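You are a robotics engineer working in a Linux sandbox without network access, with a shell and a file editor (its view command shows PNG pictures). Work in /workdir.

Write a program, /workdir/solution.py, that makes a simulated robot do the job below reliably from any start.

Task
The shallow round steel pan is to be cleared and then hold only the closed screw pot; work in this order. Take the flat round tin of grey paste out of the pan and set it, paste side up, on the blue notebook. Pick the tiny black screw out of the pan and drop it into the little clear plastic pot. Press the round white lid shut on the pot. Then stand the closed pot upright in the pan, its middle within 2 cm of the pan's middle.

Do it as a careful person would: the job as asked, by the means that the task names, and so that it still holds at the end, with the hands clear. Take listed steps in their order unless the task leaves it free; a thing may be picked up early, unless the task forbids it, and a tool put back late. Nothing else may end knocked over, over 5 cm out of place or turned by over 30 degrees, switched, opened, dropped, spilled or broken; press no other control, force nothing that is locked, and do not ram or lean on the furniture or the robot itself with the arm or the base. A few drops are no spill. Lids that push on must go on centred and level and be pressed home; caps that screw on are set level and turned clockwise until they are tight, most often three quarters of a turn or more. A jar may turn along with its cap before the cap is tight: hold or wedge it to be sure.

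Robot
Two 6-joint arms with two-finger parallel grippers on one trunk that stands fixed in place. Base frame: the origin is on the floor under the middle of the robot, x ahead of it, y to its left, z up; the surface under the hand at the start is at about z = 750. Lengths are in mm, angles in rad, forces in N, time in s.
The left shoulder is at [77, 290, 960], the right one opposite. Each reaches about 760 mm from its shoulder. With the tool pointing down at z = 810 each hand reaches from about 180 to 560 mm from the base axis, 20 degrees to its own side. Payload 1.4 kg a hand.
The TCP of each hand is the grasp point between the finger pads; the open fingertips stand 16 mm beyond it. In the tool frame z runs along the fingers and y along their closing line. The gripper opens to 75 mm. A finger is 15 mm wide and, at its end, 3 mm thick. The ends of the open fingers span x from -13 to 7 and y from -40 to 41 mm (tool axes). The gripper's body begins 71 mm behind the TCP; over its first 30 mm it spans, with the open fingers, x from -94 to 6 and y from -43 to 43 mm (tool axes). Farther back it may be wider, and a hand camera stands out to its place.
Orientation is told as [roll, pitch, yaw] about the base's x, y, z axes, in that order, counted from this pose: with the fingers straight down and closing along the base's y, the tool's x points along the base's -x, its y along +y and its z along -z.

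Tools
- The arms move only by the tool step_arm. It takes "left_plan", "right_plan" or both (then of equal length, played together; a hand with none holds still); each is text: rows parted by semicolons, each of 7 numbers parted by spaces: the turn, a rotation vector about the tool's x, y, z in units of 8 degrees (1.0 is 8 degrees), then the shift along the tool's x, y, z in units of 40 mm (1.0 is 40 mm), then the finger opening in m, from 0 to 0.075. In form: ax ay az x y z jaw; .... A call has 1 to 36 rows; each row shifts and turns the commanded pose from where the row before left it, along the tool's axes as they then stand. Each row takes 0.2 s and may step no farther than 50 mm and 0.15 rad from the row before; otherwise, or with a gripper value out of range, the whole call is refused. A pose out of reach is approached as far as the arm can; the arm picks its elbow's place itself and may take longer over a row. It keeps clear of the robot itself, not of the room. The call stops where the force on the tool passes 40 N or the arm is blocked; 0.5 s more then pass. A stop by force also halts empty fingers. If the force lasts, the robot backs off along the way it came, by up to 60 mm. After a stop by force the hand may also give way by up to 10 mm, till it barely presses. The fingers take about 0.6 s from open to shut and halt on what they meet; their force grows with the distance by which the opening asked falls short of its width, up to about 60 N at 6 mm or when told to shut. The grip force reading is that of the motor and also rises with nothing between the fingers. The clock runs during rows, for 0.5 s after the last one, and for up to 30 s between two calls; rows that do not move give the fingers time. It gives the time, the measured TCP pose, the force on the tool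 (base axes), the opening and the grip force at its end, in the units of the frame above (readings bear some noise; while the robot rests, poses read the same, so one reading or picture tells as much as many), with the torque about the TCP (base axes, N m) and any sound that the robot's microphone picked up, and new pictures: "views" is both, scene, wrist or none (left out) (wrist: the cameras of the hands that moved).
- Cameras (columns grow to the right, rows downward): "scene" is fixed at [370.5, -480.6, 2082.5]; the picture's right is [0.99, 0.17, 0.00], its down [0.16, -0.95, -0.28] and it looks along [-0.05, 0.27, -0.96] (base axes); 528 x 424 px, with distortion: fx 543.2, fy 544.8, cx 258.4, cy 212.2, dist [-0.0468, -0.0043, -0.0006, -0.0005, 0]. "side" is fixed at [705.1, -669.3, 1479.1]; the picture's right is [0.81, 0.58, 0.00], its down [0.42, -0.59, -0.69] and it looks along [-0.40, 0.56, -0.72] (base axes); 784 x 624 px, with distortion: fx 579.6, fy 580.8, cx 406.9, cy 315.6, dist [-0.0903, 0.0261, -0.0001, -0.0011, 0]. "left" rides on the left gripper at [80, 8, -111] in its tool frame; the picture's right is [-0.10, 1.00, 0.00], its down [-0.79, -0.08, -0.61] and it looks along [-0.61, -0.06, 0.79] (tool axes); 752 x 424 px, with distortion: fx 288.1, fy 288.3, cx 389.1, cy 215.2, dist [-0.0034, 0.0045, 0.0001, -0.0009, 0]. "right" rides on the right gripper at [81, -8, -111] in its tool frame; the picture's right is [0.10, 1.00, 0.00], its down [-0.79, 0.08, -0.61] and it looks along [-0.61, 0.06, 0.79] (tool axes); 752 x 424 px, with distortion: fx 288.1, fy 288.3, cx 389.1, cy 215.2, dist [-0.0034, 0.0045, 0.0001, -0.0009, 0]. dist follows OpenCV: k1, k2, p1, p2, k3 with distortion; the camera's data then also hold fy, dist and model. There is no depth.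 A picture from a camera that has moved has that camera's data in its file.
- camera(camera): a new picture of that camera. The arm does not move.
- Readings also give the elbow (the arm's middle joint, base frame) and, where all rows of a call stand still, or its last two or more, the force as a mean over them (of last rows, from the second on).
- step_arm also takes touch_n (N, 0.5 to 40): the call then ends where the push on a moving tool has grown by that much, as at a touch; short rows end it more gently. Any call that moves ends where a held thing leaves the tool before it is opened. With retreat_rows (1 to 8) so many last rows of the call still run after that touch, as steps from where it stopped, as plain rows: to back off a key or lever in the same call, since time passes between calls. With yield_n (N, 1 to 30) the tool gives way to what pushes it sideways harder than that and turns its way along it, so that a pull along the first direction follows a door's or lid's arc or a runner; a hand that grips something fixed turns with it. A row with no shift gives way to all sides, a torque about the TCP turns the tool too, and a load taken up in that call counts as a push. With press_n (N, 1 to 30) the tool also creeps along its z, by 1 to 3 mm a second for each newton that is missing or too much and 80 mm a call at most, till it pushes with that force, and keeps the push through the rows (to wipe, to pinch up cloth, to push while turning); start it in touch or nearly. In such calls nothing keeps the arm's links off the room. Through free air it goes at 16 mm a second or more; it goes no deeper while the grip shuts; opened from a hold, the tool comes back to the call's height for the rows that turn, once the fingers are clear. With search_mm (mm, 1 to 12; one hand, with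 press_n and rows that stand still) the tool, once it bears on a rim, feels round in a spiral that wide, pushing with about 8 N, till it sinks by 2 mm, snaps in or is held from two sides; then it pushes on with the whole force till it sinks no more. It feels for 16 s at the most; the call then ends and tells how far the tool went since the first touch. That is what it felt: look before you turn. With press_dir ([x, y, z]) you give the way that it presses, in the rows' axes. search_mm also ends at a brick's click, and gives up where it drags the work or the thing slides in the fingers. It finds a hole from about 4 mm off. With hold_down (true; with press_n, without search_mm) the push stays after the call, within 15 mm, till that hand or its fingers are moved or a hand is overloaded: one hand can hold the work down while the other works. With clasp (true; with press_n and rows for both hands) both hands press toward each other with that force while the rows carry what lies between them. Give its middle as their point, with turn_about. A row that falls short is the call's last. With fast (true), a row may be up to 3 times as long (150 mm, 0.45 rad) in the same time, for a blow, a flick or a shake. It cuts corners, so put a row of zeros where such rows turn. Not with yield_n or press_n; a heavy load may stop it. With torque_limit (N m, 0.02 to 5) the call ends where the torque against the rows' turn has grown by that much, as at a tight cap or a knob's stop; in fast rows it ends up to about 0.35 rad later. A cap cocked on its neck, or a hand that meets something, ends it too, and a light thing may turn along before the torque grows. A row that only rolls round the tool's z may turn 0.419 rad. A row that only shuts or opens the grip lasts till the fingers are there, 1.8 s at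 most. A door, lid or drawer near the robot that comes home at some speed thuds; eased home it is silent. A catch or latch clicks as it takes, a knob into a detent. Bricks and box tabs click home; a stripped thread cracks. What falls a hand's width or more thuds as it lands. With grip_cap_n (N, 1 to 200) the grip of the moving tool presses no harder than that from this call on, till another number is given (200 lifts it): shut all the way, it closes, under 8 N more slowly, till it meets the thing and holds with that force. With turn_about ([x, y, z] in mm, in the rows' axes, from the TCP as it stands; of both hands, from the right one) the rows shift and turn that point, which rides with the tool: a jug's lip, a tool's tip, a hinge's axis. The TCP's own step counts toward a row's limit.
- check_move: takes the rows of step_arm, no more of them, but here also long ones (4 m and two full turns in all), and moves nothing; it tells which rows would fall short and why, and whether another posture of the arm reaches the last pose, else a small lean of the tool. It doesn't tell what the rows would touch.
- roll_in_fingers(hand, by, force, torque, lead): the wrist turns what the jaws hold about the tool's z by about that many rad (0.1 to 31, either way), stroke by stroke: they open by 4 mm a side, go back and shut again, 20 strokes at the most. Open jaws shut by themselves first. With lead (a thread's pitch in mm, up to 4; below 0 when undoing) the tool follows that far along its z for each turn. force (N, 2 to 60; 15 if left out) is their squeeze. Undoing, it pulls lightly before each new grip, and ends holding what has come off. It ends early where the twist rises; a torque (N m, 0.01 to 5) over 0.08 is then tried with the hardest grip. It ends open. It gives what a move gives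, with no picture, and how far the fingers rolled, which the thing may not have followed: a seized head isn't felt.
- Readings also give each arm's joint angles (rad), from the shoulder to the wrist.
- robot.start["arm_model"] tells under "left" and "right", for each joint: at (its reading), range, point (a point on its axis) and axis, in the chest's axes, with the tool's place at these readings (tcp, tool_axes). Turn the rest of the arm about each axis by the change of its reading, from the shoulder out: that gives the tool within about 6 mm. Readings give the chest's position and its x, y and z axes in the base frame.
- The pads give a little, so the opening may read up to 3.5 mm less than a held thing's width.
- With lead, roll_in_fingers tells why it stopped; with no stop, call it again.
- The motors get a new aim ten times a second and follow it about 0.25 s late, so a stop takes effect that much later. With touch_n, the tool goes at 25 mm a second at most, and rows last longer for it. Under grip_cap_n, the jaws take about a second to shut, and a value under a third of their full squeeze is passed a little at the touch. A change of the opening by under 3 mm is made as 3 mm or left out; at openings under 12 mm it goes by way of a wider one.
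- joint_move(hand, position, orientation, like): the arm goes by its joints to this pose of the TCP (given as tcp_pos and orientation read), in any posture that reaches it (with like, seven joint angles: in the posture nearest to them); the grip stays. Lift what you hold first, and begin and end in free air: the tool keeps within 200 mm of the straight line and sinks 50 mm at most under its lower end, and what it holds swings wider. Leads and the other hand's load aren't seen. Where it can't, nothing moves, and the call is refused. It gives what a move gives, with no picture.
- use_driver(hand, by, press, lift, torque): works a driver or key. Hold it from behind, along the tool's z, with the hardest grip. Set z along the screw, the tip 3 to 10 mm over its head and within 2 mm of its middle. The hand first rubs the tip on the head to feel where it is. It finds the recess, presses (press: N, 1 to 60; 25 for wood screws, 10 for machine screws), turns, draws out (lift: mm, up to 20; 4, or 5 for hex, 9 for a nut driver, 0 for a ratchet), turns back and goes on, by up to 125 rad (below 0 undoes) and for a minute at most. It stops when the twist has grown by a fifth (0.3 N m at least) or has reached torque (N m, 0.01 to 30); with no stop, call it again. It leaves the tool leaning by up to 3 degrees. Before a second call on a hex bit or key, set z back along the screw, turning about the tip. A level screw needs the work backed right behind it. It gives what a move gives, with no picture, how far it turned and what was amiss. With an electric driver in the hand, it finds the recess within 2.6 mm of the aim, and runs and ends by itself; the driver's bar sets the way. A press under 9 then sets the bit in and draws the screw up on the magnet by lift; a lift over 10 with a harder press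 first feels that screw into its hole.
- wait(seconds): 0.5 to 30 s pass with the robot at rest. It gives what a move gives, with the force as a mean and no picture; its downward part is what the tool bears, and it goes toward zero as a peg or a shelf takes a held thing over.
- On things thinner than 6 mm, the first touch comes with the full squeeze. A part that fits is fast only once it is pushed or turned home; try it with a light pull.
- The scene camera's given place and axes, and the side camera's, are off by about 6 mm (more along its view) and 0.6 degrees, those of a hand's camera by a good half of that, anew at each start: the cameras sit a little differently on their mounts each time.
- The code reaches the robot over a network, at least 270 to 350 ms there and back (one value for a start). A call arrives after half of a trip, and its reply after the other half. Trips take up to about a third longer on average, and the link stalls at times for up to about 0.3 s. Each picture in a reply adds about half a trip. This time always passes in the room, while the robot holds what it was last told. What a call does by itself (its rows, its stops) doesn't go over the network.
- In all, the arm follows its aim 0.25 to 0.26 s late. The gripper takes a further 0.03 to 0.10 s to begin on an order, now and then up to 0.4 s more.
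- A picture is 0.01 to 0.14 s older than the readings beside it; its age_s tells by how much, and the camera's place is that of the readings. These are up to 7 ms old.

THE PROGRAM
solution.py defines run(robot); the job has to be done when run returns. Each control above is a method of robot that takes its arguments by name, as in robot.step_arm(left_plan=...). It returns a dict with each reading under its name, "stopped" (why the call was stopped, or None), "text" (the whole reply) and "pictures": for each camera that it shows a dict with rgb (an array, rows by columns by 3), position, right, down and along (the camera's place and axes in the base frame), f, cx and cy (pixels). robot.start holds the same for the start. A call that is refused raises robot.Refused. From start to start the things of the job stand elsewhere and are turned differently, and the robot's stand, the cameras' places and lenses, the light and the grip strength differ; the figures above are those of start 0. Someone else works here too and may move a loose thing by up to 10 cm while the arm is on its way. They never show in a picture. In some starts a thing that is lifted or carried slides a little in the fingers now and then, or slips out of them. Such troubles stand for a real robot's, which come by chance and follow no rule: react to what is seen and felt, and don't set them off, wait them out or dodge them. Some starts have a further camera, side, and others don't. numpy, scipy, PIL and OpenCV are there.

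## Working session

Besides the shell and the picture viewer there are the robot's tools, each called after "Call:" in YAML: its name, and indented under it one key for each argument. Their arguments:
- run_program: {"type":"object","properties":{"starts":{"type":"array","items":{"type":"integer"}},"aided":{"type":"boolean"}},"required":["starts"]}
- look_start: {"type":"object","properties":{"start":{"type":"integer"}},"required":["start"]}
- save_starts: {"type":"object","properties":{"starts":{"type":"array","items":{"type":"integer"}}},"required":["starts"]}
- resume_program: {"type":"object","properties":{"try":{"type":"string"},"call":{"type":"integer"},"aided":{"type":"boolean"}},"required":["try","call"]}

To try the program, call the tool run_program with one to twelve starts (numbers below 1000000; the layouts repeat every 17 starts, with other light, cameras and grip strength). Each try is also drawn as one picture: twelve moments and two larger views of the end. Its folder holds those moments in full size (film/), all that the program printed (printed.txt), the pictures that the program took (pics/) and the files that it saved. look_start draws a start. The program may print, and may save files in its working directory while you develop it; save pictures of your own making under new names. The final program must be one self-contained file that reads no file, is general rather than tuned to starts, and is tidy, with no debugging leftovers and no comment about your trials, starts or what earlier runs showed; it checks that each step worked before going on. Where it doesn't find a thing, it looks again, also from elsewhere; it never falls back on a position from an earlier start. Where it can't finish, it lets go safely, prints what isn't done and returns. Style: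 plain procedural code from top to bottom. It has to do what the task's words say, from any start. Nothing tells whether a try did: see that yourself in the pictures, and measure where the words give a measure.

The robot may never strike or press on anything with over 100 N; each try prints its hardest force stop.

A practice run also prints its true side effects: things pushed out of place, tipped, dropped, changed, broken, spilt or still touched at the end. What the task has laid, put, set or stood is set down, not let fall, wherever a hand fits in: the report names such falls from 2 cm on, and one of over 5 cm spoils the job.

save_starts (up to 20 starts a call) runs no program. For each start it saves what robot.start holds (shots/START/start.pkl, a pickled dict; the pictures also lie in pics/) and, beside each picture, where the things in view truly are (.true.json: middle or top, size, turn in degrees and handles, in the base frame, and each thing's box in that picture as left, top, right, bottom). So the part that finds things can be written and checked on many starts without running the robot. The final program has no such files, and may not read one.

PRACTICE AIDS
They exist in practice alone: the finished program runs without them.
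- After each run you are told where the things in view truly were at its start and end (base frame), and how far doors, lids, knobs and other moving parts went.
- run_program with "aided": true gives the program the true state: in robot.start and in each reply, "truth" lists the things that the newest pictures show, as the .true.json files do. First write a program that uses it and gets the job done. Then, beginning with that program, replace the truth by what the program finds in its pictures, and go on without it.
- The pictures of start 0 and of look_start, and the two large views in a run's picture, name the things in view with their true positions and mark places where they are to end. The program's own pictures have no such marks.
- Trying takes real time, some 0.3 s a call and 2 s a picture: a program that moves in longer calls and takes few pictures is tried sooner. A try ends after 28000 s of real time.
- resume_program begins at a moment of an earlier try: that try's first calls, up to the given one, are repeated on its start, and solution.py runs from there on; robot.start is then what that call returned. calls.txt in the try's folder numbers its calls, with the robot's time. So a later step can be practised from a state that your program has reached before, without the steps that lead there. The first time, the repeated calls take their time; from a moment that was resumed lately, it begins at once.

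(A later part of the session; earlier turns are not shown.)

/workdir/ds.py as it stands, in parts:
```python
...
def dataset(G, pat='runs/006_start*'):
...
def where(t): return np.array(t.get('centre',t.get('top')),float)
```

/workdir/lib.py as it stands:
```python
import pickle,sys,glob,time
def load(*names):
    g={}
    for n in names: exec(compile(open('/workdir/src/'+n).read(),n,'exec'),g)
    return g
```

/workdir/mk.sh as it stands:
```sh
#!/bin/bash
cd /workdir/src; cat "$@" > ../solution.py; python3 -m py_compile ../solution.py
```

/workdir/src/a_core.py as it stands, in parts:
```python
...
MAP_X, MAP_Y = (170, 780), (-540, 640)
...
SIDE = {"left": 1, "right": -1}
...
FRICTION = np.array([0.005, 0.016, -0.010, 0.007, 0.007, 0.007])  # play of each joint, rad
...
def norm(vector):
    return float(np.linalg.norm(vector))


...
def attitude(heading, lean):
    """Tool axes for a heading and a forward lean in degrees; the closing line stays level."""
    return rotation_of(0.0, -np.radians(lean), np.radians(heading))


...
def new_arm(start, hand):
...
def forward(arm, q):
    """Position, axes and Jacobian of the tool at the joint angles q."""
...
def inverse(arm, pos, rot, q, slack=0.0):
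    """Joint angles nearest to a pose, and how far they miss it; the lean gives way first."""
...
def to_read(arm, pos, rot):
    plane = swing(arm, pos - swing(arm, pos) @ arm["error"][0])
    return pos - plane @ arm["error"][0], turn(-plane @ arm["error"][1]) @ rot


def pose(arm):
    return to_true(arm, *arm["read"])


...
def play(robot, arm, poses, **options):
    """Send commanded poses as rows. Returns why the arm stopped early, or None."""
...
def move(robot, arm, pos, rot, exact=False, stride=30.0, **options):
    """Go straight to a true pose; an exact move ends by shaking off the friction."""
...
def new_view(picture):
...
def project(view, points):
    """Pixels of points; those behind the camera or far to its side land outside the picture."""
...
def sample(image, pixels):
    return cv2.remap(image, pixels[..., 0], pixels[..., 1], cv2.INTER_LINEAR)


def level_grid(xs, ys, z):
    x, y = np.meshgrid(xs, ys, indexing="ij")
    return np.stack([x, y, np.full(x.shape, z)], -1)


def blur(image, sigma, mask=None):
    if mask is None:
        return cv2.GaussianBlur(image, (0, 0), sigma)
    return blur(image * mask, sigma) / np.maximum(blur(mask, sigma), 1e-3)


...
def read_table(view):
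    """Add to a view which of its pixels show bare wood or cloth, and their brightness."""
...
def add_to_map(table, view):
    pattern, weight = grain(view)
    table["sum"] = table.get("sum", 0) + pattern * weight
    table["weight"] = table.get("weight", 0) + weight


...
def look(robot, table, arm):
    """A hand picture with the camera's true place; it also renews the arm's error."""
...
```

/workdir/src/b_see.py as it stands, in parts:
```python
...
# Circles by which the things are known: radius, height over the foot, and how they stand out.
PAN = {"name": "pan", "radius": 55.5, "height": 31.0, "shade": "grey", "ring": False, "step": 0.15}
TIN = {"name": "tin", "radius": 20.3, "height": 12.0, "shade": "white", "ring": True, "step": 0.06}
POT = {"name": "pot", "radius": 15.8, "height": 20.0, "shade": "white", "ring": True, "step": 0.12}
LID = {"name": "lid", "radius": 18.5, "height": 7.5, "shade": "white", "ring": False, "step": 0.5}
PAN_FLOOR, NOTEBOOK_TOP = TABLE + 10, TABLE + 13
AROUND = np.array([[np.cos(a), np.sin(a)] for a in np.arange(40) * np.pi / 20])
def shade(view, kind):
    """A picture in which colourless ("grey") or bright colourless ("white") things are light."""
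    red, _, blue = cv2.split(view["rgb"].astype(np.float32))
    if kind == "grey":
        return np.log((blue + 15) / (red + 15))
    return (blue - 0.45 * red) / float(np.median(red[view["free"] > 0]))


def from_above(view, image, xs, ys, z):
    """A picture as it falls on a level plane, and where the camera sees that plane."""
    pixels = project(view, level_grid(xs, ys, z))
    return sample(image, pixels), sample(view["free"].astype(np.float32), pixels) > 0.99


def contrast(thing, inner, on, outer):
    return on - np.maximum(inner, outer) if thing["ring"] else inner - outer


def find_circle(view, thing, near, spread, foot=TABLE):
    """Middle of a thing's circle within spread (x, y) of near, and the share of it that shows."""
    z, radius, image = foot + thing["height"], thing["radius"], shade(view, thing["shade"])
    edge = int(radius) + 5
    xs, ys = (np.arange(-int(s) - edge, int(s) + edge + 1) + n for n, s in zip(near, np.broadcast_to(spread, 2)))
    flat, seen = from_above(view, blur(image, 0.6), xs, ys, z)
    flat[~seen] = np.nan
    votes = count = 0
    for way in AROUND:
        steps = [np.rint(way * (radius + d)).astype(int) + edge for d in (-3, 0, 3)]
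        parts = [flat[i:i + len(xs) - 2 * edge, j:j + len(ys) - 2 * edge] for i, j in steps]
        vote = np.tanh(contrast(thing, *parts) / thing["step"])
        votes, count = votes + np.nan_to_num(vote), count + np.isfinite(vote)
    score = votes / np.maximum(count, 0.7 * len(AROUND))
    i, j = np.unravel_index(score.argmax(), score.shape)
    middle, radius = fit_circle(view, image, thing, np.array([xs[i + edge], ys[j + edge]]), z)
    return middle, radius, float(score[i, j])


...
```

```bash
cd /workdir; tail -50 runs/004_start5/solution.py | head -60; head -c 5000 runs/004_start5/printed.txt
```

```text
import sys; sys.path.insert(0,'/workdir')
from dev import *
def run(robot):
    D=Dev(robot); rng=np.random.default_rng(1)
    D.go('right',[280,-380,980],pose_R(0,0),views='none')
    h='left'; K=D.K[h]
    D.go(h,[300,200,920],pose_R(0,0),views='none')
    p=np.array([450,190,825.]);R=pose_R(-15,5)
    D.go(h,p,R,tag='base',jaw=30,views='none')
    q=K.ik(p,R); up=K.ik(p+[0,0,15],R)-q; print(up)
    d=up+np.array([.012,0,0,0,.02,.02])
    for n in (1,2,4,8):
        for k in range(7):
            qt=q+rng.uniform(-.004,.004,6)
            play(D,h,[qt+d,qt+d*1.5,qt+d*1.5]+[qt+1.5*d*(1-(i+1)/n) for i in range(n)]+[qt],30,'app%d'%n)
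    f=np.array([5,16,10,7,7,7])*1e-3
    for per,n in ((1,12),(1,24),(2,12),(2,17)):
        for k in range(7):
            qt=q+rng.uniform(-.008,.008,6)
            qs=[qt+f*np.array([1,1,-1,1,1,1])*2*(1-i/n)*(-1)**i for i in range(n) for _ in range(per)]+[qt]
            play(D,h,qs,30,'dith%d_%d'%(per,n))
    D.save()
[-7.80845127e-08 -2.05702621e-02 -2.78361423e-02  4.84087331e-02
  1.88705140e-08 -4.53712454e-08]
```

```bash
cd /workdir; cat > src/x_creep.py <<'EOF'

def creep(robot, arm, goal, rows):
    need = goal - arm["q"]
    way = np.sign(need) * (np.abs(need) > 0.0008)
    lead = arm["bias"] + way * arm["play"]
    qs = [arm["q"] + lead + need * abs(way) * s for s in np.r_[np.linspace(0, 1, rows + 1), 1, 1]]
    before = arm["q"].copy()
    play(robot, arm, [forward(arm, q)[:2] for q in qs])
    left = (goal - arm["q"]) * abs(way)
    LOG.append((before, goal, qs[-1], arm["q"].copy()))
    arm["bias"] = arm["bias"] + 0.5 * left
    arm["play"] = np.clip(arm["play"] + 0.5 * left * way, 0.001, 0.04)
LOG = []
def run(robot):
    arms = {h: new_arm(robot.start, h) for h in SIDE}
    for h, arm in arms.items():
        move(robot, arm, [270, SIDE[h] * 430, 970], attitude(0, 0), stride=40)
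    r = robot.camera(camera='scene')
    table = {'scene': new_view(r['pictures']['scene'])}
    read_table(table['scene']); add_to_map(table, table['scene'])
    arm = arms['left']; rng = np.random.default_rng(0)
    move(robot, arm, [420, 160, 920], attitude(-15, -8)); look(robot, table, arm)
    p = np.array([440, 200, 835.]); R = attitude(-15, 0); arm['jaw'] = 50
    for _ in range(2):
        move(robot, arm, p, R, exact=True); look(robot, table, arm)
    arm['play'] = abs(FRICTION)
    for k in range(14):
        t = p + rng.uniform(-3, 3, 3) + [0, 0, (-15, -15, 10)[k % 3]]
        goal = inverse(arm, *to_read(arm, t, R), arm['q'])[0]
        s = ''
        for it in range(4):
            creep(robot, arm, goal, 4 if it == 0 else 2)
            s += ' %s' % (pose(arm)[0] - t)
        look(robot, table, arm)
        print(s, '| true', pose(arm)[0] - t, 'play', np.round(arm['play'] * 1e3).astype(int))
    import pickle; pickle.dump(LOG, open('creep.pkl', 'wb'))
EOF
./mk.sh a_core.py x_creep.py harness.py
```

```text
(no output)
```

Call:
run_program:
  starts: [5,24]

```text
start 5: the program ran to its end; ended at 144 s after 79 calls; force stops 0; side effects: none; picture: runs/007_start5/film.png
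truly, at the start (base frame, mm): thermal paste tin middle [500.0, 53.0, 766.0], turned 90.0 degrees; notebook middle [460.0, -205.0, 756.0], turned 78.0 degrees; screw pot middle [466.0, 297.0, 761.0], turned 84.0 degrees; parts dish top [500.0, 70.0, 760.0], turned 90.0 degrees; screw pot lid middle [420.0, 190.0, 754.0], turned 90.0 degrees; steel parts dish middle [500.0, 70.0, 766.0], turned 90.0 degrees
truly, at the end (base frame, mm): thermal paste tin middle [500.0, 53.0, 766.0], turned 90.0 degrees; notebook middle [460.0, -205.0, 756.0], turned 78.0 degrees; screw pot middle [466.0, 297.0, 761.0], turned 84.0 degrees; parts dish top [500.0, 70.0, 760.0], turned 90.0 degrees; screw pot lid middle [420.0, 190.0, 754.0], turned 90.0 degrees; steel parts dish middle [500.0, 70.0, 766.0], turned 90.0 degrees; laptop charging plug middle [735.0, 289.0, 755.0], turned -180.0 degrees; paste spreader middle [660.0, -33.0, 754.0], turned 94.0 degrees; laptop bottom cover middle [828.0, 46.0, 756.0], turned 90.0 degrees; charger lead middle [721.0, 498.0, 753.0]; DVD drive middle [818.0, 35.0, 764.0], turned 94.0 degrees
 [-3.  -0.2 -2.6] [-1.3  2.3 -2.5] [-0.3 -0.3  0.6] [ 2.  -0.6  3.5] | true [ 1.9 -0.4  3.1] play [ 2 12  2  4  4  3]
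 [ 0.   0.  -0.6] [0.5 0.1 0.7] [-0.2  0.  -0.5] [-0.2 -0.3  0.6] | true [ 0.5 -1.2  1.7] play [ 2 13  5  1  5  2]
 [-0.3  0.5 -1. ] [ 1.  -0.5  1.7] [ 1.1 -1.2  1.4] [-2.8  1.1 -3.5] | true [-2.8  0.4 -2.6] play [ 2 12  1  1  2  1]
 [ 0.9 -0.2  1.7] [ 0.7 -0.3  0.2] [-0.2  0.1 -0.4] [ 0.9 -0.8  0.5] | true [ 0.4  0.3 -0.6] play [ 2 12  4  2  3  2]
 [-0.6  0.7 -1.9] [-0.7 -0.2 -0. ] [-0.3  0.3 -0.5] [ 0.4 -0.4  0.2] | true [0.8 0.8 0.2] play [ 1 14  5  2  3  4]
 [ 1.9 -1.4 -0.1] [ 3.1 -0.6  2.8] [-3.2  0.6 -4.7] [-2.   0.6  0.2] | true [-1.9 -0.4  0.1] play [ 1 14  5  1  3  6]
 [ 1.1 -0.6  1.9] [-0.2  0.5 -0.7] [0.3 0.2 0.4] [0.6 0.6 0.1] | true [0.7 1.4 1.5] play [ 1 13  7  3  1  3]
 [-0.4  0.5 -0.9] [-0.3  0.7 -0. ] [ 0.   0.3 -0.5] [ 1.9 -0.6  0.9] | true [ 2.  -0.5  1.6] play [ 2 12  2  1  3  3]
 [-1.3  0.9 -1.5] [-1.2  0.7 -0.3] [ 2.8 -0.3  2.2] [0.3 0.  0.4] | true [ 0.1  1.4 -0.6] play [ 2 10  3  3  3  2]
 [0.7 0.6 2.3] [-0.3 -0.6 -0. ] [-0.7  0.4 -0.7] [-0.3  0.3 -0.7] | true [-0.1 -1.3  0.4] play [ 2 12  6  6  4  2]
 [-0.2  0.2 -0.3] [-0.7  0.5  0.4] [ 1.6 -0.4 -0.5] [0.5 0.1 0.7] | true [0.7 1.2 0.5] play [ 2 10  6  1  5  4]
 [ 0.2  0.2 -2.1] [ 0.8 -0.   1.6] [-3.2  1.2 -1.6] [-0.9  1.6  0.4] | true [-1.1  1.3  1.1] play [ 2 13  3  2  2  1]
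 [ 3.1 -0.6  3.3] [-0.7  0.8 -2.1] [ 0.8 -0.3  0.5] [ 0.5 -0.3  0.9] | true [ 0.7 -0.   0.9] play [ 1 11  5  1  3  1]
 [-0.6  0.8  1.4] [-0.6 -0.4  0.5] [ 1.5 -0.1 -0.1] [0.6 0.3 0.6] | true [0.8 1.2 0.7] play [ 2 11  6  5  4  2]
cpu 8

start 24: the program ran to its end; ended at 143 s after 79 calls; force stops 0; side effects: none; picture: runs/007_start24/film.png
truly, at the start (base frame, mm): thermal paste tin middle [450.0, 53.0, 766.0], turned 90.0 degrees; notebook middle [333.0, -190.0, 756.0], turned -140.0 degrees; screw pot middle [442.0, 242.0, 761.0], turned -157.0 degrees; parts dish top [450.0, 70.0, 760.0], turned 90.0 degrees; screw pot lid middle [370.0, 190.0, 754.0], turned 90.0 degrees; steel parts dish middle [450.0, 70.0, 766.0], turned 90.0 degrees; paste spreader middle [610.0, -33.0, 754.0], turned 94.0 degrees; laptop charging plug middle [685.0, 289.0, 755.0], turned -180.0 degrees
truly, at the end (base frame, mm): thermal paste tin middle [450.0, 53.0, 766.0], turned 90.0 degrees; notebook middle [333.0, -190.0, 756.0], turned -140.0 degrees; cover screw middle [450.0, 88.0, 762.0], turned 90.0 degrees; screw pot middle [442.0, 242.0, 761.0], turned -157.0 degrees; parts dish top [450.0, 70.0, 760.0], turned 90.0 degrees; screw pot lid middle [370.0, 190.0, 754.0], turned 90.0 degrees; steel parts dish middle [450.0, 70.0, 766.0], turned 90.0 degrees; laptop charging plug middle [685.0, 289.0, 755.0], turned -180.0 degrees; paste spreader middle [610.0, -33.0, 754.0], turned 94.0 degrees; laptop bottom cover middle [778.0, 46.0, 756.0], turned 90.0 degrees; DVD drive middle [768.0, 35.0, 764.0], turned 94.0 degrees; charger lead middle [671.0, 498.0, 753.0]; cleaning cloth middle [615.0, -292.0, 751.0], its own corners [[695.0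, -331.0, 751.0], [693.0, -331.0, 752.0], [535.0, -327.0, 752.0], [536.0, -328.0, 751.0]], 54% lying open
 [-1.3 -0.1 -1.6] [ 1.7 -1.6  0.7] [-1.3  1.3 -0.7] [ 1.1 -1.3  1.3] | true [ 1.6 -0.1  2. ] play [ 1 14  2  5  4  4]
 [-1.3  0.1  1.9] [-1.1 -0.1  1.2] [-0.3  0.6 -2. ] [ 0.6 -0.4 -1.2] | true [-0.2 -0.6 -1.1] play [ 1 12  4  1  4  5]
 [ 0.6 -0.1 -0.5] [-1.2  1.1  1. ] [ 0.2  0.3 -0.2] [0.7 0.1 0.3] | true [0.8 0.5 0.8] play [ 1 10  9  5  3  2]
 [ 1.2 -0.2  1.7] [ 0.2 -0.1  0.5] [ 0.1 -0.1 -0.2] [-0.9 -0.1  0.5] | true [-1.  -0.1  0.5] play [ 1 13 10  5  3  4]
 [2.6 1.3 2.1] [-1.5 -0.8 -2. ] [1.  0.1 1.5] [0.6 0.  1.3] | true [ 0.4 -0.4  1.9] play [ 1 12  5  5  2  5]
 [-1.3 -1.3 -2.2] [ 0.7 -1.4 -0.2] [ 0.4  2.5 -2. ] [-0.7  0.1  0. ] | true [-1.1  0.9  0.4] play [ 3 15  9  6  1  1]
 [-1.1  0.6 -0.6] [ 0.4  0.3 -0.4] [-1.   0.3  1.1] [0.3 1.  1. ] | true [-0.   0.3  1.8] play [ 4 12  3  3  1  2]
 [ 1.2  0.1 -0.3] [ 0.9 -1.8  0.7] [-0.9  0.2  0.2] [-1.1  0.3 -0.7] | true [-1.4 -0.2 -0.4] play [ 2 15 11  3  1  4]
 [ 2.3 -1.   1.3] [-0.8  0.3  0.3] [-2.3  0.9 -2.1] [ 0.5 -0.7  0.8] | true [1.1 0.2 0.6] play [ 1 12  1  3  1  3]
 [2.5 0.  2.8] [ 0.9 -0.3  0.4] [-1.9  0.8 -1.3] [-0.4  0.5 -1.1] | true [-0.4  0.  -0.2] play [ 1 10  4  6  2  3]
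 [ 1.4 -0.3  0.2] [-1.   0.9 -0.5] [ 1.1 -0.7  1.1] [ 0.7 -0.1  0.1] | true [0.6 1.3 0.3] play [ 1 10  3  3  3  2]
 [-2.   0.8 -4.1] [0.9 0.1 2.6] [-1.1  0.4  0.4] [-1.3  0.4 -0.1] | true [-0.7  1.6  0.3] play [ 1 15  3  3  1  1]
 [ 0.3 -0.1  0.4] [ 0.1 -0.2 -0.5] [-0.8 -0.1 -0.4] [ 1.  -0.4  0.1] | true [ 1.1 -0.8  0.4] play [ 2 10  1  1  2  3]
 [ 1.3 -0.3  1.2] [-0.5  0.7 -0.8] [-0.5  0.2 -0.7] [-0.6 -0.1 -0.5] | true [-1.   1.2 -0.6] play [ 2 12  5  3  1  6]
cpu 8
```

```bash
cd /workdir; python3 - <<'EOF'
import pickle,numpy as np
np.set_printoptions(precision=1,suppress=True,linewidth=220)
L=pickle.load(open('runs/007_start24/creep.pkl','rb'))
for j in (0,1,2,3):
    print('joint',j,'(need, cmd-before, moved, cmd-after)')
    print(' | '.join('%.1f %.1f %.1f %.1f'%((g[j]-b[j])*1e3,(c[j]-b[j])*1e3,(a[j]-b[j])*1e3,(c[j]-a[j])*1e3) for b,g,c,a in L[8:44]))
EOF
```

```text
joint 0 (need, cmd-before, moved, cmd-after)
-5.3 -9.5 -6.0 -3.6 | 0.6 -2.8 0.4 -3.3 | 0.2 -2.8 1.0 -3.9 | -0.8 -4.7 -1.3 -3.3 | -1.2 -4.8 -1.3 -3.5 | 0.1 -2.5 0.3 -2.8 | -0.1 -2.5 0.1 -2.7 | -0.3 -2.5 0.7 -3.3 | 11.7 10.2 7.4 2.7 | 4.2 7.0 7.7 -0.7 | -3.4 -7.0 -6.0 -1.0 | 2.5 2.7 1.8 0.9 | -8.7 -10.6 -4.5 -6.0 | -4.2 -10.2 -0.3 -10.0 | -3.9 -13.9 -9.7 -4.2 | 5.7 6.6 4.1 2.5 | 9.2 11.7 8.8 3.0 | 0.4 -0.6 -0.8 0.1 | 1.2 4.1 0.6 3.5 | 0.6 -0.4 -2.0 1.6 | -1.8 -6.1 -2.6 -3.4 | 0.8 4.3 4.5 -0.2 | -3.7 -7.1 -3.8 -3.4 | 0.1 -1.8 -0.1 -1.7 | 0.1 -1.8 1.9 -3.7 | -1.8 -5.2 -2.3 -2.9 | 0.5 -1.5 -0.5 -1.1 | 0.9 0.7 2.5 -1.7 | -5.3 -8.6 -5.8 -2.8 | 0.5 -2.1 0.8 -2.8 | -0.3 -2.1 -0.8 -1.3 | 0.5 -2.1 -0.2 -1.9 | 3.6 2.5 3.3 -0.8 | 0.3 -1.9 -1.2 -0.7 | 1.5 0.7 2.2 -1.5 | -0.7 -2.3 -1.5 -0.8
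joint 1 (need, cmd-before, moved, cmd-after)
-26.2 -41.4 -29.7 -11.7 | 3.4 11.9 1.4 10.6 | 2.1 12.7 5.5 7.2 | -3.4 -15.2 -2.1 -13.1 | 46.6 53.7 42.2 11.6 | 4.4 16.0 3.0 13.1 | 1.5 14.5 2.6 11.9 | -1.2 -14.2 -0.9 -13.3 | -5.2 -18.5 -6.1 -12.5 | 0.8 12.7 4.5 8.2 | -3.7 -16.2 -2.0 -14.2 | -1.7 -15.9 -0.2 -15.7 | -55.1 -70.8 -48.3 -22.5 | -6.8 -29.3 -8.9 -20.4 | 2.1 10.3 1.7 8.6 | 0.4 -5.9 -1.4 -4.6 | 48.7 57.3 51.3 6.0 | -2.6 -23.1 -9.5 -13.6 | 6.8 12.8 2.9 9.9 | 4.0 13.9 2.7 11.1 | -8.1 -21.6 -4.3 -17.3 | -3.7 -21.0 -1.7 -19.3 | -2.0 -21.2 -4.5 -16.8 | 2.5 13.6 0.7 12.9 | -24.4 -41.2 -22.0 -19.2 | -2.5 -21.7 -8.3 -13.4 | 5.8 18.7 9.6 9.1 | -3.8 -17.2 -2.7 -14.6 | 41.2 50.4 41.0 9.3 | 0.2 -2.6 0.4 -3.0 | -0.2 -2.6 -1.6 -1.0 | 1.4 10.8 5.2 5.6 | -1.3 -15.9 -2.6 -13.3 | 1.2 6.8 1.0 5.8 | 0.2 -3.8 0.6 -4.4 | -0.4 -3.8 1.6 -5.3
joint 2 (need, cmd-before, moved, cmd-after)
-59.4 -64.2 -52.7 -11.5 | -6.7 -18.3 -6.8 -11.4 | 0.1 -4.2 -4.5 0.2 | 4.6 7.5 0.8 6.7 | 43.2 49.9 42.5 7.4 | 0.7 -2.0 0.8 -2.8 | -0.2 -2.0 -1.2 -0.8 | 1.0 8.4 -0.8 9.3 | -9.0 -20.4 -17.6 -2.8 | 8.6 17.8 11.6 6.3 | -3.0 -5.8 -12.5 6.6 | 9.5 16.9 1.4 15.6 | -3.1 2.3 -4.0 6.4 | 0.9 16.5 4.3 12.2 | -3.3 3.0 5.3 -2.3 | -8.7 -10.9 -5.7 -5.2 | 38.8 51.0 38.0 13.0 | 0.8 13.9 13.1 0.8 | -12.2 -17.4 -9.9 -7.6 | -2.4 -9.9 -4.5 -5.5 | 4.9 5.8 -0.4 6.2 | 5.3 11.5 -1.5 13.0 | 6.8 19.8 10.3 9.5 | -3.5 -8.9 2.8 -11.7 | -78.2 -89.8 -88.5 -1.4 | 10.3 19.8 18.4 1.5 | -8.0 -9.4 -4.0 -5.5 | -4.1 -9.6 -9.4 -0.1 | 46.2 47.8 33.7 14.1 | 12.5 26.6 10.0 16.6 | 2.5 19.1 11.2 8.0 | -8.7 -9.0 -9.8 0.8 | 13.0 21.0 13.5 7.5 | -0.5 4.1 2.9 1.3 | -3.3 -2.5 -9.0 6.4 | 5.6 13.6 1.9 11.7
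joint 3 (need, cmd-before, moved, cmd-after)
82.6 84.6 72.5 12.1 | 10.0 22.1 17.0 5.1 | -7.0 -6.9 -3.0 -3.9 | -3.9 -7.8 -2.2 -5.6 | -88.3 -93.8 -89.7 -4.1 | 1.4 6.5 1.2 5.4 | 0.3 0.6 0.6 0.1 | -0.3 0.6 5.7 -5.1 | 8.7 14.1 12.5 1.6 | -3.8 -7.9 -5.2 -2.8 | 1.4 3.0 9.7 -6.7 | -8.4 -14.1 -0.3 -13.8 | 57.5 53.7 59.4 -5.7 | -1.9 -15.8 -9.7 -6.1 | 7.8 2.9 -2.8 5.7 | 10.6 16.3 10.3 6.0 | -88.0 -94.9 -83.5 -11.4 | -4.5 -15.9 -19.5 3.6 | 15.0 21.0 18.1 2.9 | -3.1 -0.9 0.6 -1.5 | 3.9 8.1 4.6 3.5 | -0.7 1.0 2.3 -1.3 | -3.0 -4.6 -2.8 -1.7 | -0.2 0.9 -3.4 4.3 | 101.0 104.6 103.3 1.2 | -2.3 -4.0 -7.0 3.0 | 4.7 7.8 7.5 0.3 | -2.8 -3.1 0.9 -4.0 | -87.7 -91.7 -80.0 -11.7 | -7.7 -19.4 -8.2 -11.1 | 0.6 -4.7 -2.6 -2.1 | 3.2 4.9 4.6 0.3 | -13.9 -25.0 -19.8 -5.2 | 5.9 6.2 6.2 -0.1 | -0.3 -2.7 2.3 -5.0 | -2.7 -7.9 -1.4 -6.5
```

```bash
cd /workdir; python3 - <<'EOF'
import pickle,numpy as np
np.set_printoptions(precision=1,suppress=True,linewidth=220)
L=pickle.load(open('runs/007_start24/creep.pkl','rb'))
start,log,views=pickle.load(open('runs/007_start24/log.pkl','rb'))
S=[r for n,k,r in log if n=='step_arm'][-56:]
J=[0,1,3,4,5,6]
for (b,g,c,a),r in list(zip(L,S))[8:32]:
    raw=np.array(r['left_joint angles'])[J]
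    print('cmd',(c-L[8][3])*1e3,'read',(a-L[8][3])*1e3,'cmd-read',(c-a)*1e3,'raw-ik',(raw-a)*1e3, r['time_s'])
print(S[10]['text'])
EOF
```

```text
cmd [ -3.6 -11.7 -11.5  12.1  -2.    3.6] read [0. 0. 0. 0. 0. 0.] cmd-read [ -3.6 -11.7 -11.5  12.1  -2.    3.6] raw-ik [ 0.8  0.5 -0.1 -0.   0.9 -0.3] 41.9
cmd [ -2.8  11.9 -18.3  22.1   6.2   4.8] read [ 0.4  1.4 -6.8 17.   6.1  3.4] cmd-read [ -3.3  10.6 -11.4   5.1   0.    1.4] raw-ik [ 0.4  0.1 -0.3 -1.  -0.2  0.3] 43.8
cmd [ -2.4  14.  -11.1  10.1  -0.5  -5.8] read [  1.5   6.9 -11.3  13.9   6.    3.4] cmd-read [-3.9  7.2  0.2 -3.9 -6.4 -9.2] raw-ik [ 0.4  0.6 -0.8  0.  -0.  -1.7] 45.6
cmd [-3.2 -8.3 -3.8  6.2 -4.8 -8. ] read [  0.1   4.8 -10.5  11.7   0.3  -4.9] cmd-read [ -3.3 -13.1   6.7  -5.6  -5.1  -3.1] raw-ik [ 0.7  0.7 -1.7  2.2  0.6 -0.4] 47.4
cmd [ -4.7  58.5  39.4 -82.1  -2.2   0.8] read [ -1.2  46.9  32.  -78.   -0.   -2.2] cmd-read [-3.5 11.6  7.4 -4.1 -2.2  3. ] raw-ik [ 2.   0.6 -0.2 -1.1  0.9  0.9] 50.6
cmd [ -3.7  63.   30.  -71.4  -2.6   2.4] read [ -0.9  49.9  32.9 -76.8   0.6   1.1] cmd-read [-2.8 13.1 -2.8  5.4 -3.1  1.4] raw-ik [-0.3  0.6 -1.   1.8  0.4  0.6] 52.5
cmd [ -3.4  64.4  30.8 -76.2  -2.   -3.7] read [ -0.8  52.5  31.7 -76.3   0.7   1.2] cmd-read [-2.7 11.9 -0.8  0.1 -2.7 -4.9] raw-ik [ 1.6 -0.   0.2 -0.8  0.2  0.5] 54.3
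cmd [ -3.3  38.3  40.1 -75.6  -1.8  -5.5] read [ -0.1  51.6  30.8 -70.5   1.1   1.9] cmd-read [ -3.3 -13.3   9.3  -5.1  -2.9  -7.4] raw-ik [ 0.9  0.9  1.  -1.5  0.8 -0.2] 56.1
cmd [ 10.1  33.1  10.4 -56.4   2.1  10.7] read [  7.4  45.6  13.2 -58.    2.3   5.4] cmd-read [  2.7 -12.5  -2.8   1.6  -0.2   5.3] raw-ik [ 0.4 -0.1 -0.4  0.  -0.4  0.3] 59.2
cmd [ 14.3  58.3  31.1 -66.   -0.4  14.6] read [ 15.1  50.1  24.8 -63.2   3.3  10. ] cmd-read [-0.7  8.2  6.3 -2.8 -3.7  4.6] raw-ik [-0.2  0.4 -1.9  0.2  0.6 -1.3] 61.0
cmd [  8.1  33.9  19.  -60.2  -3.1   8.6] read [  9.1  48.1  12.3 -53.5  -1.   11. ] cmd-read [ -1.  -14.2   6.6  -6.7  -2.1  -2.4] raw-ik [-0.3 -0.6  0.5 -2.6  1.9  1.6] 62.9
cmd [ 11.8  32.2  29.2 -67.6   1.9   1.9] read [ 10.9  47.9  13.7 -53.7   0.9   6.9] cmd-read [  0.9 -15.7  15.6 -13.8   1.   -4.9] raw-ik [-0.1  0.6 -0.8 -0.3 -0.   1.8] 64.7
cmd [  0.3 -22.9  16.    0.    0.3  -4. ] read [ 6.4 -0.4  9.6  5.7  1.3  0.3] cmd-read [ -6.  -22.5   6.4  -5.7  -1.   -4.4] raw-ik [ 1.4  0.9 -0.8 -0.7 -0.4 -0.6] 67.8
cmd [ -3.8 -29.7  26.1 -10.1   0.7   0.5] read [ 6.1 -9.3 13.9 -4.   4.2  4.1] cmd-read [-10.  -20.4  12.2  -6.1  -3.5  -3.6] raw-ik [-0.3  0.8 -0.1 -1.  -0.3 -0.4] 69.7
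cmd [-7.8  1.  17.  -1.1 -0.8 -3.5] read [-3.5 -7.6 19.2 -6.8  2.4 -1.6] cmd-read [-4.2  8.6 -2.3  5.7 -3.2 -1.9] raw-ik [ 0.3  1.1  0.6 -2.2 -0.4  1.2] 71.5
cmd [  3.1 -13.5   8.3   9.5  -1.8   5.5] read [ 0.5 -9.  13.5  3.5 -1.   7.5] cmd-read [ 2.5 -4.6 -5.2  6.  -0.8 -2. ] raw-ik [ 0.3  0.5  0.3 -0.5  2.  -0.8] 73.4
cmd [ 12.3  48.3  64.5 -91.4   1.3   3.5] read [  9.3  42.4  51.5 -80.    1.4   7.3] cmd-read [  3.    6.   13.  -11.4  -0.1  -3.8] raw-ik [-0.5  1.1 -0.6 -0.   0.5 -0.6] 76.5
cmd [  8.7  19.3  65.4 -95.9  -1.3   2.7] read [  8.5  32.9  64.6 -99.5   0.1   6.5] cmd-read [  0.1 -13.6   0.8   3.6  -1.5  -3.9] raw-ik [ 0.3  0.6 -1.7 -0.5  0.8  0.1] 78.4
cmd [ 12.7  45.7  47.1 -78.5  -0.4   4.1] read [  9.2  35.8  54.7 -81.4  -1.    5.1] cmd-read [ 3.5  9.9 -7.6  2.9  0.7 -1. ] raw-ik [-0.4 -1.3  0.2 -0.6  2.   0.6] 80.2
cmd [  8.8  49.7  44.8 -82.3   0.7   5.5] read [  7.2  38.5  50.2 -80.8  -0.1   5.2] cmd-read [ 1.6 11.1 -5.5 -1.5  0.8  0.3] raw-ik [ 0.6  2.  -1.4  0.7  1.1  0.5] 82.0
cmd [  1.1  16.9  56.  -72.7   1.7  -0.1] read [  4.6  34.2  49.8 -76.2   1.8   4.6] cmd-read [ -3.4 -17.3   6.2   3.5  -0.1  -4.6] raw-ik [-0.8  0.3 -1.   1.2 -0.9 -0.9] 85.2
cmd [  8.9  13.2  61.3 -75.2  -0.9   2.4] read [  9.1  32.5  48.3 -73.9   0.8   5.1] cmd-read [ -0.2 -19.3  13.   -1.3  -1.7  -2.7] raw-ik [-0.3 -1.   0.5 -1.2  0.1  0.6] 87.0
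cmd [  2.   11.2  68.2 -78.4   0.1  -0.8] read [  5.3  28.   58.6 -76.7   1.    5.3] cmd-read [ -3.4 -16.8   9.5  -1.7  -1.   -6.1] raw-ik [ 0.5 -0.5 -0.8 -0.3 -0.1 -1.6] 88.9
cmd [  3.5  41.6  49.7 -75.8   0.3  -2.3] read [  5.2  28.7  61.4 -80.1   1.    5.2] cmd-read [ -1.7  12.9 -11.7   4.3  -0.7  -7.5] raw-ik [ 0.6  0.8 -1.5  1.1 -0.1 -1.5] 90.7
time_s: 45.6
left_tcp_pos: [429.9, 205.0, 845.6]
left_orientation: [-0.004, -0.035, -0.34]
left_contact_force: [-1.9, 1.0, 0.4]
left_mean force: [-3.65, 0.86, 0.7]
left_moment: [0.0, 0.02, 0.0]
left_finger_gap: 49.9
left_finger_force: 0.2
left_joint angles: [0.258, 0.648, 0.0, 1.499, 0.96, 1.564, -0.084]
left_elbow: [232.9, 254.3, 1171.0]
right_tcp_pos: [271.0, -431.8, 973.5]
right_orientation: [-0.009, -0.002, -0.002]
right_contact_force: [-1.3, 1.1, 0.0]
right_mean force: [-1.25, 0.92, -0.41]
right_moment: [-0.06, -0.02, 0.0]
right_finger_gap: 75.0
right_finger_force: 0.1
right_joint angles: [-0.473, 0.052, 0.0, 1.798, 1.286, 1.578, -0.471]
right_elbow: [90.0, -314.9, 1224.1]
left joints allow a turn about the tool's z of: [1.92, -2.094]
chest position: [0.1, -0.1, 959.9]
chest axes: [[1.0, 0.0, 0.0], [0.0, 1.0, 0.0], [0.0, 0.0, 1.0]]
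```

```bash
cd /workdir; python3 - <<'EOF'
s=open('src/b_see.py').read()
s=s.replace('"radius": 55.5','"radius": 56.5').replace('"radius": 20.3, "height": 12.0, "shade": "white", "ring": True, "step": 0.06','"radius": 20.5, "height": 12.0, "shade": "light", "ring": True, "step": 0.12')
s=s.replace('"radius": 15.8, "height": 20.0','"radius": 16.1, "height": 15.3').replace('"radius": 18.5, "height": 7.5','"radius": 18.5, "height": 7.2')
s=s.replace('''    red, _, blue = cv2.split(view["rgb"].astype(np.float32))
    if kind == "grey":''','''    red, green, blue = cv2.split(view["rgb"].astype(np.float32))
    if kind == "light":
        return np.log(red + green + blue + 60)
    if kind == "grey":''')
s=s.replace("on - np.maximum(inner, outer) if","on - (inner + outer) / 2 if")
s=s.replace("for d in (-3, 0, 3)","for d in (-2.5, 0, 2.5)")
s+='''

def find_screw(view, near, spread, foot):
    """The best small dark spot within spread of near, and how dark it is against all sides."""
    cell, edge = 0.5, 12
    xs, ys = (np.arange(-2 * int(spread) - edge, 2 * int(spread) + edge + 1) * cell + n for n in near)
    flat, seen = from_above(view, shade(view, "light"), xs, ys, foot + 3)
    core, rim = blur(flat, 2.4), blur(flat, 1.5)
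    rim[~seen] = np.nan
    sides = np.array([np.roll(rim, np.rint(way * 8.5).astype(int), (0, 1)) for way in AROUND[::2]])
    score = np.nan_to_num(np.sort(sides, 0)[2] - core) * seen * (np.isnan(sides).sum(0) < 7)
    score[np.hypot(*np.meshgrid(xs - near[0], ys - near[1], indexing="ij")) > spread] = 0
    i, j = np.unravel_index(score.argmax(), score.shape)
    part = np.maximum(score[i - 5:i + 6, j - 5:j + 6] - score[i, j] / 3, 0) + 1e-9
    if part.shape != (11, 11):
        return near, 0.0
    return np.array([xs[i - 5:i + 6] @ part.sum(1), ys[j - 5:j + 6] @ part.sum(0)]) / part.sum(), float(score[i, j])


def notebook_room(view):
    """For each place of the map, how far it lies inside the visible part of the notebook."""
    xs, ys = np.arange(MAP_X[0] - 60, MAP_X[1], 2.0), np.arange(*MAP_Y, 2.0)
    flat, seen = from_above(view, view["rgb"].astype(np.float32), xs, ys, NOTEBOOK_TOP)
    red, green, blue = cv2.split(blur(flat, 0.8))
    cover = (seen & (blue > 1.3 * red + 5) & (blue - green > 1.1 * (green - red)) & (blue > 1.2 * green)).astype(np.uint8)
    outlines = cv2.findContours(cv2.morphologyEx(cover, cv2.MORPH_OPEN, np.ones((7, 7))), cv2.RETR_EXTERNAL,
                                cv2.CHAIN_APPROX_SIMPLE)[0]
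    cover[:] = 0
    if outlines:
        cv2.fillConvexPoly(cover, cv2.convexHull(max(outlines, key=cv2.contourArea)), 1)
    room = 2 * cv2.distanceTransform(np.pad(cover, 1), cv2.DIST_L2, 5)[1:-1, 1:-1]
    return level_grid(xs, ys, 0)[..., :2].reshape(-1, 2), room.ravel()


def find_fingers(view, arm):
    """Where the open fingers truly sit under the hand's camera, from the outlines of their ends."""
    corners = np.array([(-29.7, 0.5, -11.4), (-5.7, -0.2, 16.2), (6.3, -0.2, 14.6), (6.3, 2.3, 14.6), (7.7, 5.5, -9.4)])
    spots, ways = [], []
    for side in (1, -1):
        shape = (corners + [0, arm["gap"] / 2, 0]) * [1, side, 1]
        for start, end, count in zip(shape, shape[1:], (8, 4, 3, 10)):
            spots += [start + (end - start) * (k + 1) / (count + 1) for k in range(count)]
            ways += [side * (end - start) / norm(end - start)] * count
    view = dict(view, centre=arm["camera"][0], axes=arm["camera"][1])
    along = project(view, np.add(spots, ways)) - project(view, spots)
    out = (along[:, ::-1] * [1, -1] / np.linalg.norm(along, axis=1)[:, None]).astype(np.float32)
    image, mount = blur(view["rgb"].max(2).astype(np.float32), 0.7), np.zeros(3)
    for step, count in ((1.0, 10), (0.2, 7)):
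        trials = mount + step * np.mgrid[(slice(-count, count + 1),) * 3].reshape(3, -1).T
        pixels = project(view, spots + trials[:, None])
        score = np.tanh((sample(image, pixels + out) - sample(image, pixels - out)) / 60).mean(1)
        mount = trials[score.argmax()]
    return mount, float(score.max())
'''
open('src/b_see.py','w').write(s)
EOF
cat > an17.py <<'EOF'
from ds import *; from mont import mont
G=load('a_core.py','b_see.py'); globals().update(G)
np.set_printoptions(precision=1,suppress=True,linewidth=200)
D=dataset(G)
for d in D:
    V=d['views']; sc=d['scene'][0]
    pan=find_circle(sc,PAN,(450,60),(190,400))[0]
    T=V[0]['truth']; off=pan-where(T['parts dish'])[:2]
    print(d['name'])
    for h in SIDE:
        s=''
        for v in V:
            if v['hand']==h and v['gap']>50:
                m,q=find_fingers(v,v['arm']); s+=' %s %.2f'%(m,q)
        print(' ',h,s)
    s='';s2=''
    for v in [sc]+[v for v in V if v['tag'].startswith(('thermal','s 8','survey'))]:
        m,r,q=find_circle(v,TIN,pan,26,760); s+=' %s %.1f %.2f'%(m-pan,r,q)
        m,q=find_screw(v,pan,40,760); s2+=' %s %.2f'%(m-pan,q)
    print('  tin',s); print('  screw',s2)
    s=''
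    for v in [sc]+V[:2]+V[4:5]:
        P,room=notebook_room(v); k=room>room.max()-3; s+=' %s %.0f'%(P[k].mean(0)-off-where(T['notebook'])[:2],room.max())
    print('  book',s)
    print('  pot',['%.2f'%find_circle(sc,t,(450,60),(190,400))[2] for t in (POT,LID)], find_circle(sc,POT,(450,60),(190,400))[0]-off-where(T['screw pot'])[:2])
EOF
time python3 an17.py
```

```text
006_start19
  left  [-4.4 -0.8  4.4] 0.51 [-4.4 -0.8  4.2] 0.68 [-4.4 -0.8  4.2] 0.66 [-4.  -0.8  3.4] 0.56 [-4.  -0.8  3.4] 0.52
  right  [ 3.  -1.4  0. ] 0.66 [ 3.4 -1.4 -0.8] 0.62 [ 3.2 -1.4 -0.2] 0.41 [ 3.  -1.2  0. ] 0.79
  tin  [  1.6 -17.1] 20.9 0.45 [  0.4 -16.9] 21.0 0.57 [-26.3   0.8] 20.4 0.22 [  0.2 -17.6] 20.6 0.84 [  0.2 -17.6] 20.6 0.83 [  0.6 -18.6] 20.6 0.60 [21.6 26.6] 20.9 0.14 [  0.6 -18.3] 20.7 0.81 [  0.8 -18.3] 20.8 0.40
  screw  [ 0.8 17.8] 0.33 [ 0.1 17.5] 0.43 [0. 0.] 0.00 [ 0.  17.2] 0.57 [ 0.1 17.2] 0.60 [ 0.2 16.5] 0.32 [0. 0.] 0.00 [ 0.2 17.4] 0.23 [ 1.  17.1] 0.15
  book  [-5.3  4.2] 75 [73.3 16.5] 39 [26.8 -5.7] 73 [18.8 -4.4] 75
  pot ['0.93', '0.96'] [-34.  -64.1]
006_start20
  left  [-0.2  0.2  3.2] 0.71 [0.2 0.2 2.4] 0.67 [0.2 0.2 2.4] 0.69 [0.  0.2 2.8] 0.69 [0.  0.2 3.2] 0.67
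  right  [ 1.6 -0.8  0.2] 0.64 [ 1.6 -0.8  0.6] 0.51 [ 1.6 -0.8  0.4] 0.50 [ 1.6 -0.8  0.2] 0.71
  tin  [ -0.5 -17.5] 20.4 0.49 [  0.1 -17.3] 21.2 0.44 [-26. -26.] 20.5 0.00 [ -0.  -17.7] 20.7 0.83 [ -0.  -17.5] 20.8 0.89 [  0.1 -17.6] 20.6 0.85 [13.  20.1] 21.7 0.30 [  0.5 -17.6] 20.9 0.63 [  0.9 -17.2] 20.6 0.50
  screw  [-0.4 17.7] 0.34 [ 0.  17.5] 0.35 [0. 0.] 0.00 [ 0.4 17.5] 0.49 [ 0.4 17.5] 0.48 [ 0.2 17.6] 0.42 [-5.1 35.6] 0.00 [ 0.1 18. ] 0.44 [ 20.6 -33.5] 0.24
  book  [-1.1 -4. ] 76 [62.8 10.3] 45 [-16.7  -2.5] 73 [-1.8 -5.6] 76
  pot ['0.90', '0.95'] [-162.3 -111.8]
006_start21
  left  [1.2 1.4 0.6] 0.70 [1.2 1.4 0.6] 0.50 [1.2 1.4 0.6] 0.63 [ 1.6  1.4 -0.2] 0.71 [ 1.6  1.4 -0.2] 0.67
  right  [-0.6 -2.   0.2] 0.73 [-0.2 -2.2 -0.8] 0.69 [ 0.  -2.2 -0.8] 0.54 [-0.6 -2.   0.2] 0.76
  tin  [ -0.4 -16.8] 19.9 0.45 [  0.  -15.8] 20.9 0.56 [ 21. -26.] 20.5 0.21 [ -0.2 -16.5] 20.8 0.63 [ -0.  -16.5] 20.8 0.60 [  0.  -16.7] 20.6 0.56 [11.9 21.4] 20.7 0.36 [  0.4 -16.8] 20.7 0.67 [ -0.1 -13.1] 20.3 0.36
  screw  [ 0.1 18.1] 0.39 [ 0.3 18.5] 0.50 [0. 0.] 0.00 [ 0.1 18. ] 0.36 [ 0.3 18.1] 0.37 [ 0.  18.1] 0.49 [ 0.4 18.1] 0.37 [ 0.1 18.5] 0.31 [ 0.8 18.1] 0.07
  book  [-1.8  4.7] 76 [-3.6  4.6] 75 [-37.8   7.8] 70 [5.4 4.4] 74
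  pot ['0.92', '0.96'] [-156.6  -98.5]
006_start23
  left  [-0.4 -1.  -2.8] 0.74 [-0.2 -0.8 -3. ] 0.80 [-0.2 -1.  -2.8] 0.84 [ 0.2 -0.8 -4. ] 0.74 [ 0.2 -0.8 -3.6] 0.74
  right  [ 4.   3.  -3.6] 0.80 [ 4.2  3.  -4. ] 0.76 [ 4.   3.  -3.2] 0.56 [ 4.   3.  -3.6] 0.79
  tin  [  0.4 -16.9] 20.1 0.51 [  0.4 -16.4] 20.7 0.73 [-10.3 -25.8] 20.2 0.13 [  0.3 -16.9] 20.6 0.73 [  0.1 -16.6] 20.9 0.62 [  0.7 -17.6] 20.7 0.50 [-11.   24.9] 21.4 0.30 [  0.4 -17.5] 20.6 0.56 [  0.6 -17.4] 20.7 0.53
  screw  [-0.1 18.1] 0.43 [ 0.1 18.2] 0.46 [0. 0.] 0.00 [-0.2 18.1] 0.67 [-0.2 18.1] 0.51 [ 0.1 17.4] 0.19 [-2.4 18.8] 0.13 [-0.1 17.7] 0.40 [-0.2 17.7] 0.29
  book  [ 1.1 -3.5] 76 [-0.2 -3.5] 76 [-30.6   3.8] 74 [17.8 -7.4] 76
  pot ['0.89', '0.93'] [-62.3 -41.7]
006_start24
  left  [-1.4  0.4 -0.6] 0.65 [-1.   0.4 -1.2] 0.70 [-1.   0.4 -1.2] 0.72 [-1.   0.4 -1.2] 0.62 [-1.   0.4 -1. ] 0.64
  right  [-1.8 -1.8  3.8] 0.67 [-1.4 -1.8  2.8] 0.59 [-1.4 -1.8  3. ] 0.41 [-2.  -1.6  4.2] 0.66
  tin  [  0.2 -16.8] 20.3 0.46 [  0.6 -16.4] 21.1 0.49 [-26. -26.] 20.5 0.00 [  0.2 -16.8] 20.6 0.78 [  0.1 -16.7] 20.7 0.70 [  0.8 -16.6] 20.6 0.61 [  0.8 -16. ] 20.8 0.64 [  0.9 -17.2] 21.0 0.48 [18.7 20.8] 19.9 0.36
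  screw  [ 0.  17.9] 0.32 [ 0.3 17.9] 0.39 [0. 0.] 0.00 [ 0.4 17.9] 0.60 [ 0.3 17.9] 0.54 [ 0.2 18.2] 0.49 [ 0.7 18.9] 0.37 [ 0.3 18.2] 0.49 [ 32.6 -21.6] 0.10
  book  [-2.4 -0.2] 74 [ 51.1 -22.2] 47 [-9.5  6.5] 74 [ 2.9 -8.8] 74
  pot ['0.86', '0.94'] [-69.  -53.2]
006_start5
  left  [-3.  -0.8  1.8] 0.75 [-2.4 -0.8  0.8] 0.77 [-2.4 -0.8  0.8] 0.76 [-2.6 -0.8  1.2] 0.65 [-2.6 -0.8  1.2] 0.66
  right  [ 0.  -1.2 -4.4] 0.76 [ 0.4 -1.2 -5.2] 0.82 [ 0.4 -1.2 -4.8] 0.65 [ 0.  -1.2 -4.4] 0.77
  tin  [ -0.  -17.2] 20.2 0.56 [  0.7 -15.8] 21.0 0.61 [-26. -26.] 20.5 0.00 [  0.3 -16.7] 20.8 0.60 [  0.4 -16.6] 20.8 0.67 [  0.6 -17.5] 20.8 0.57 [  1.  -17.5] 21.1 0.38 [  0.6 -17.1] 20.6 0.75 [ -1.6 -15.2] 22.1 0.46
  screw  [-0.4 17.7] 0.22 [ 0.2 18.5] 0.36 [0. 0.] 0.00 [-19.7 -15.9] 0.16 [  5.9 -34.9] 0.13 [-19.  -22.3] 0.18 [ 0.1 17.7] 0.60 [-0.1 17.8] 0.55 [ 0.1 17.5] 0.20
  book  [1.6 3.9] 76 [-26.6   6.7] 73 [-40.4  23.6] 63 [15.   0.3] 76
  pot ['0.84', '0.92'] [ -44.5 -109.1]
real	0m4.415s
user	0m3.817s
sys	0m0.566s
```

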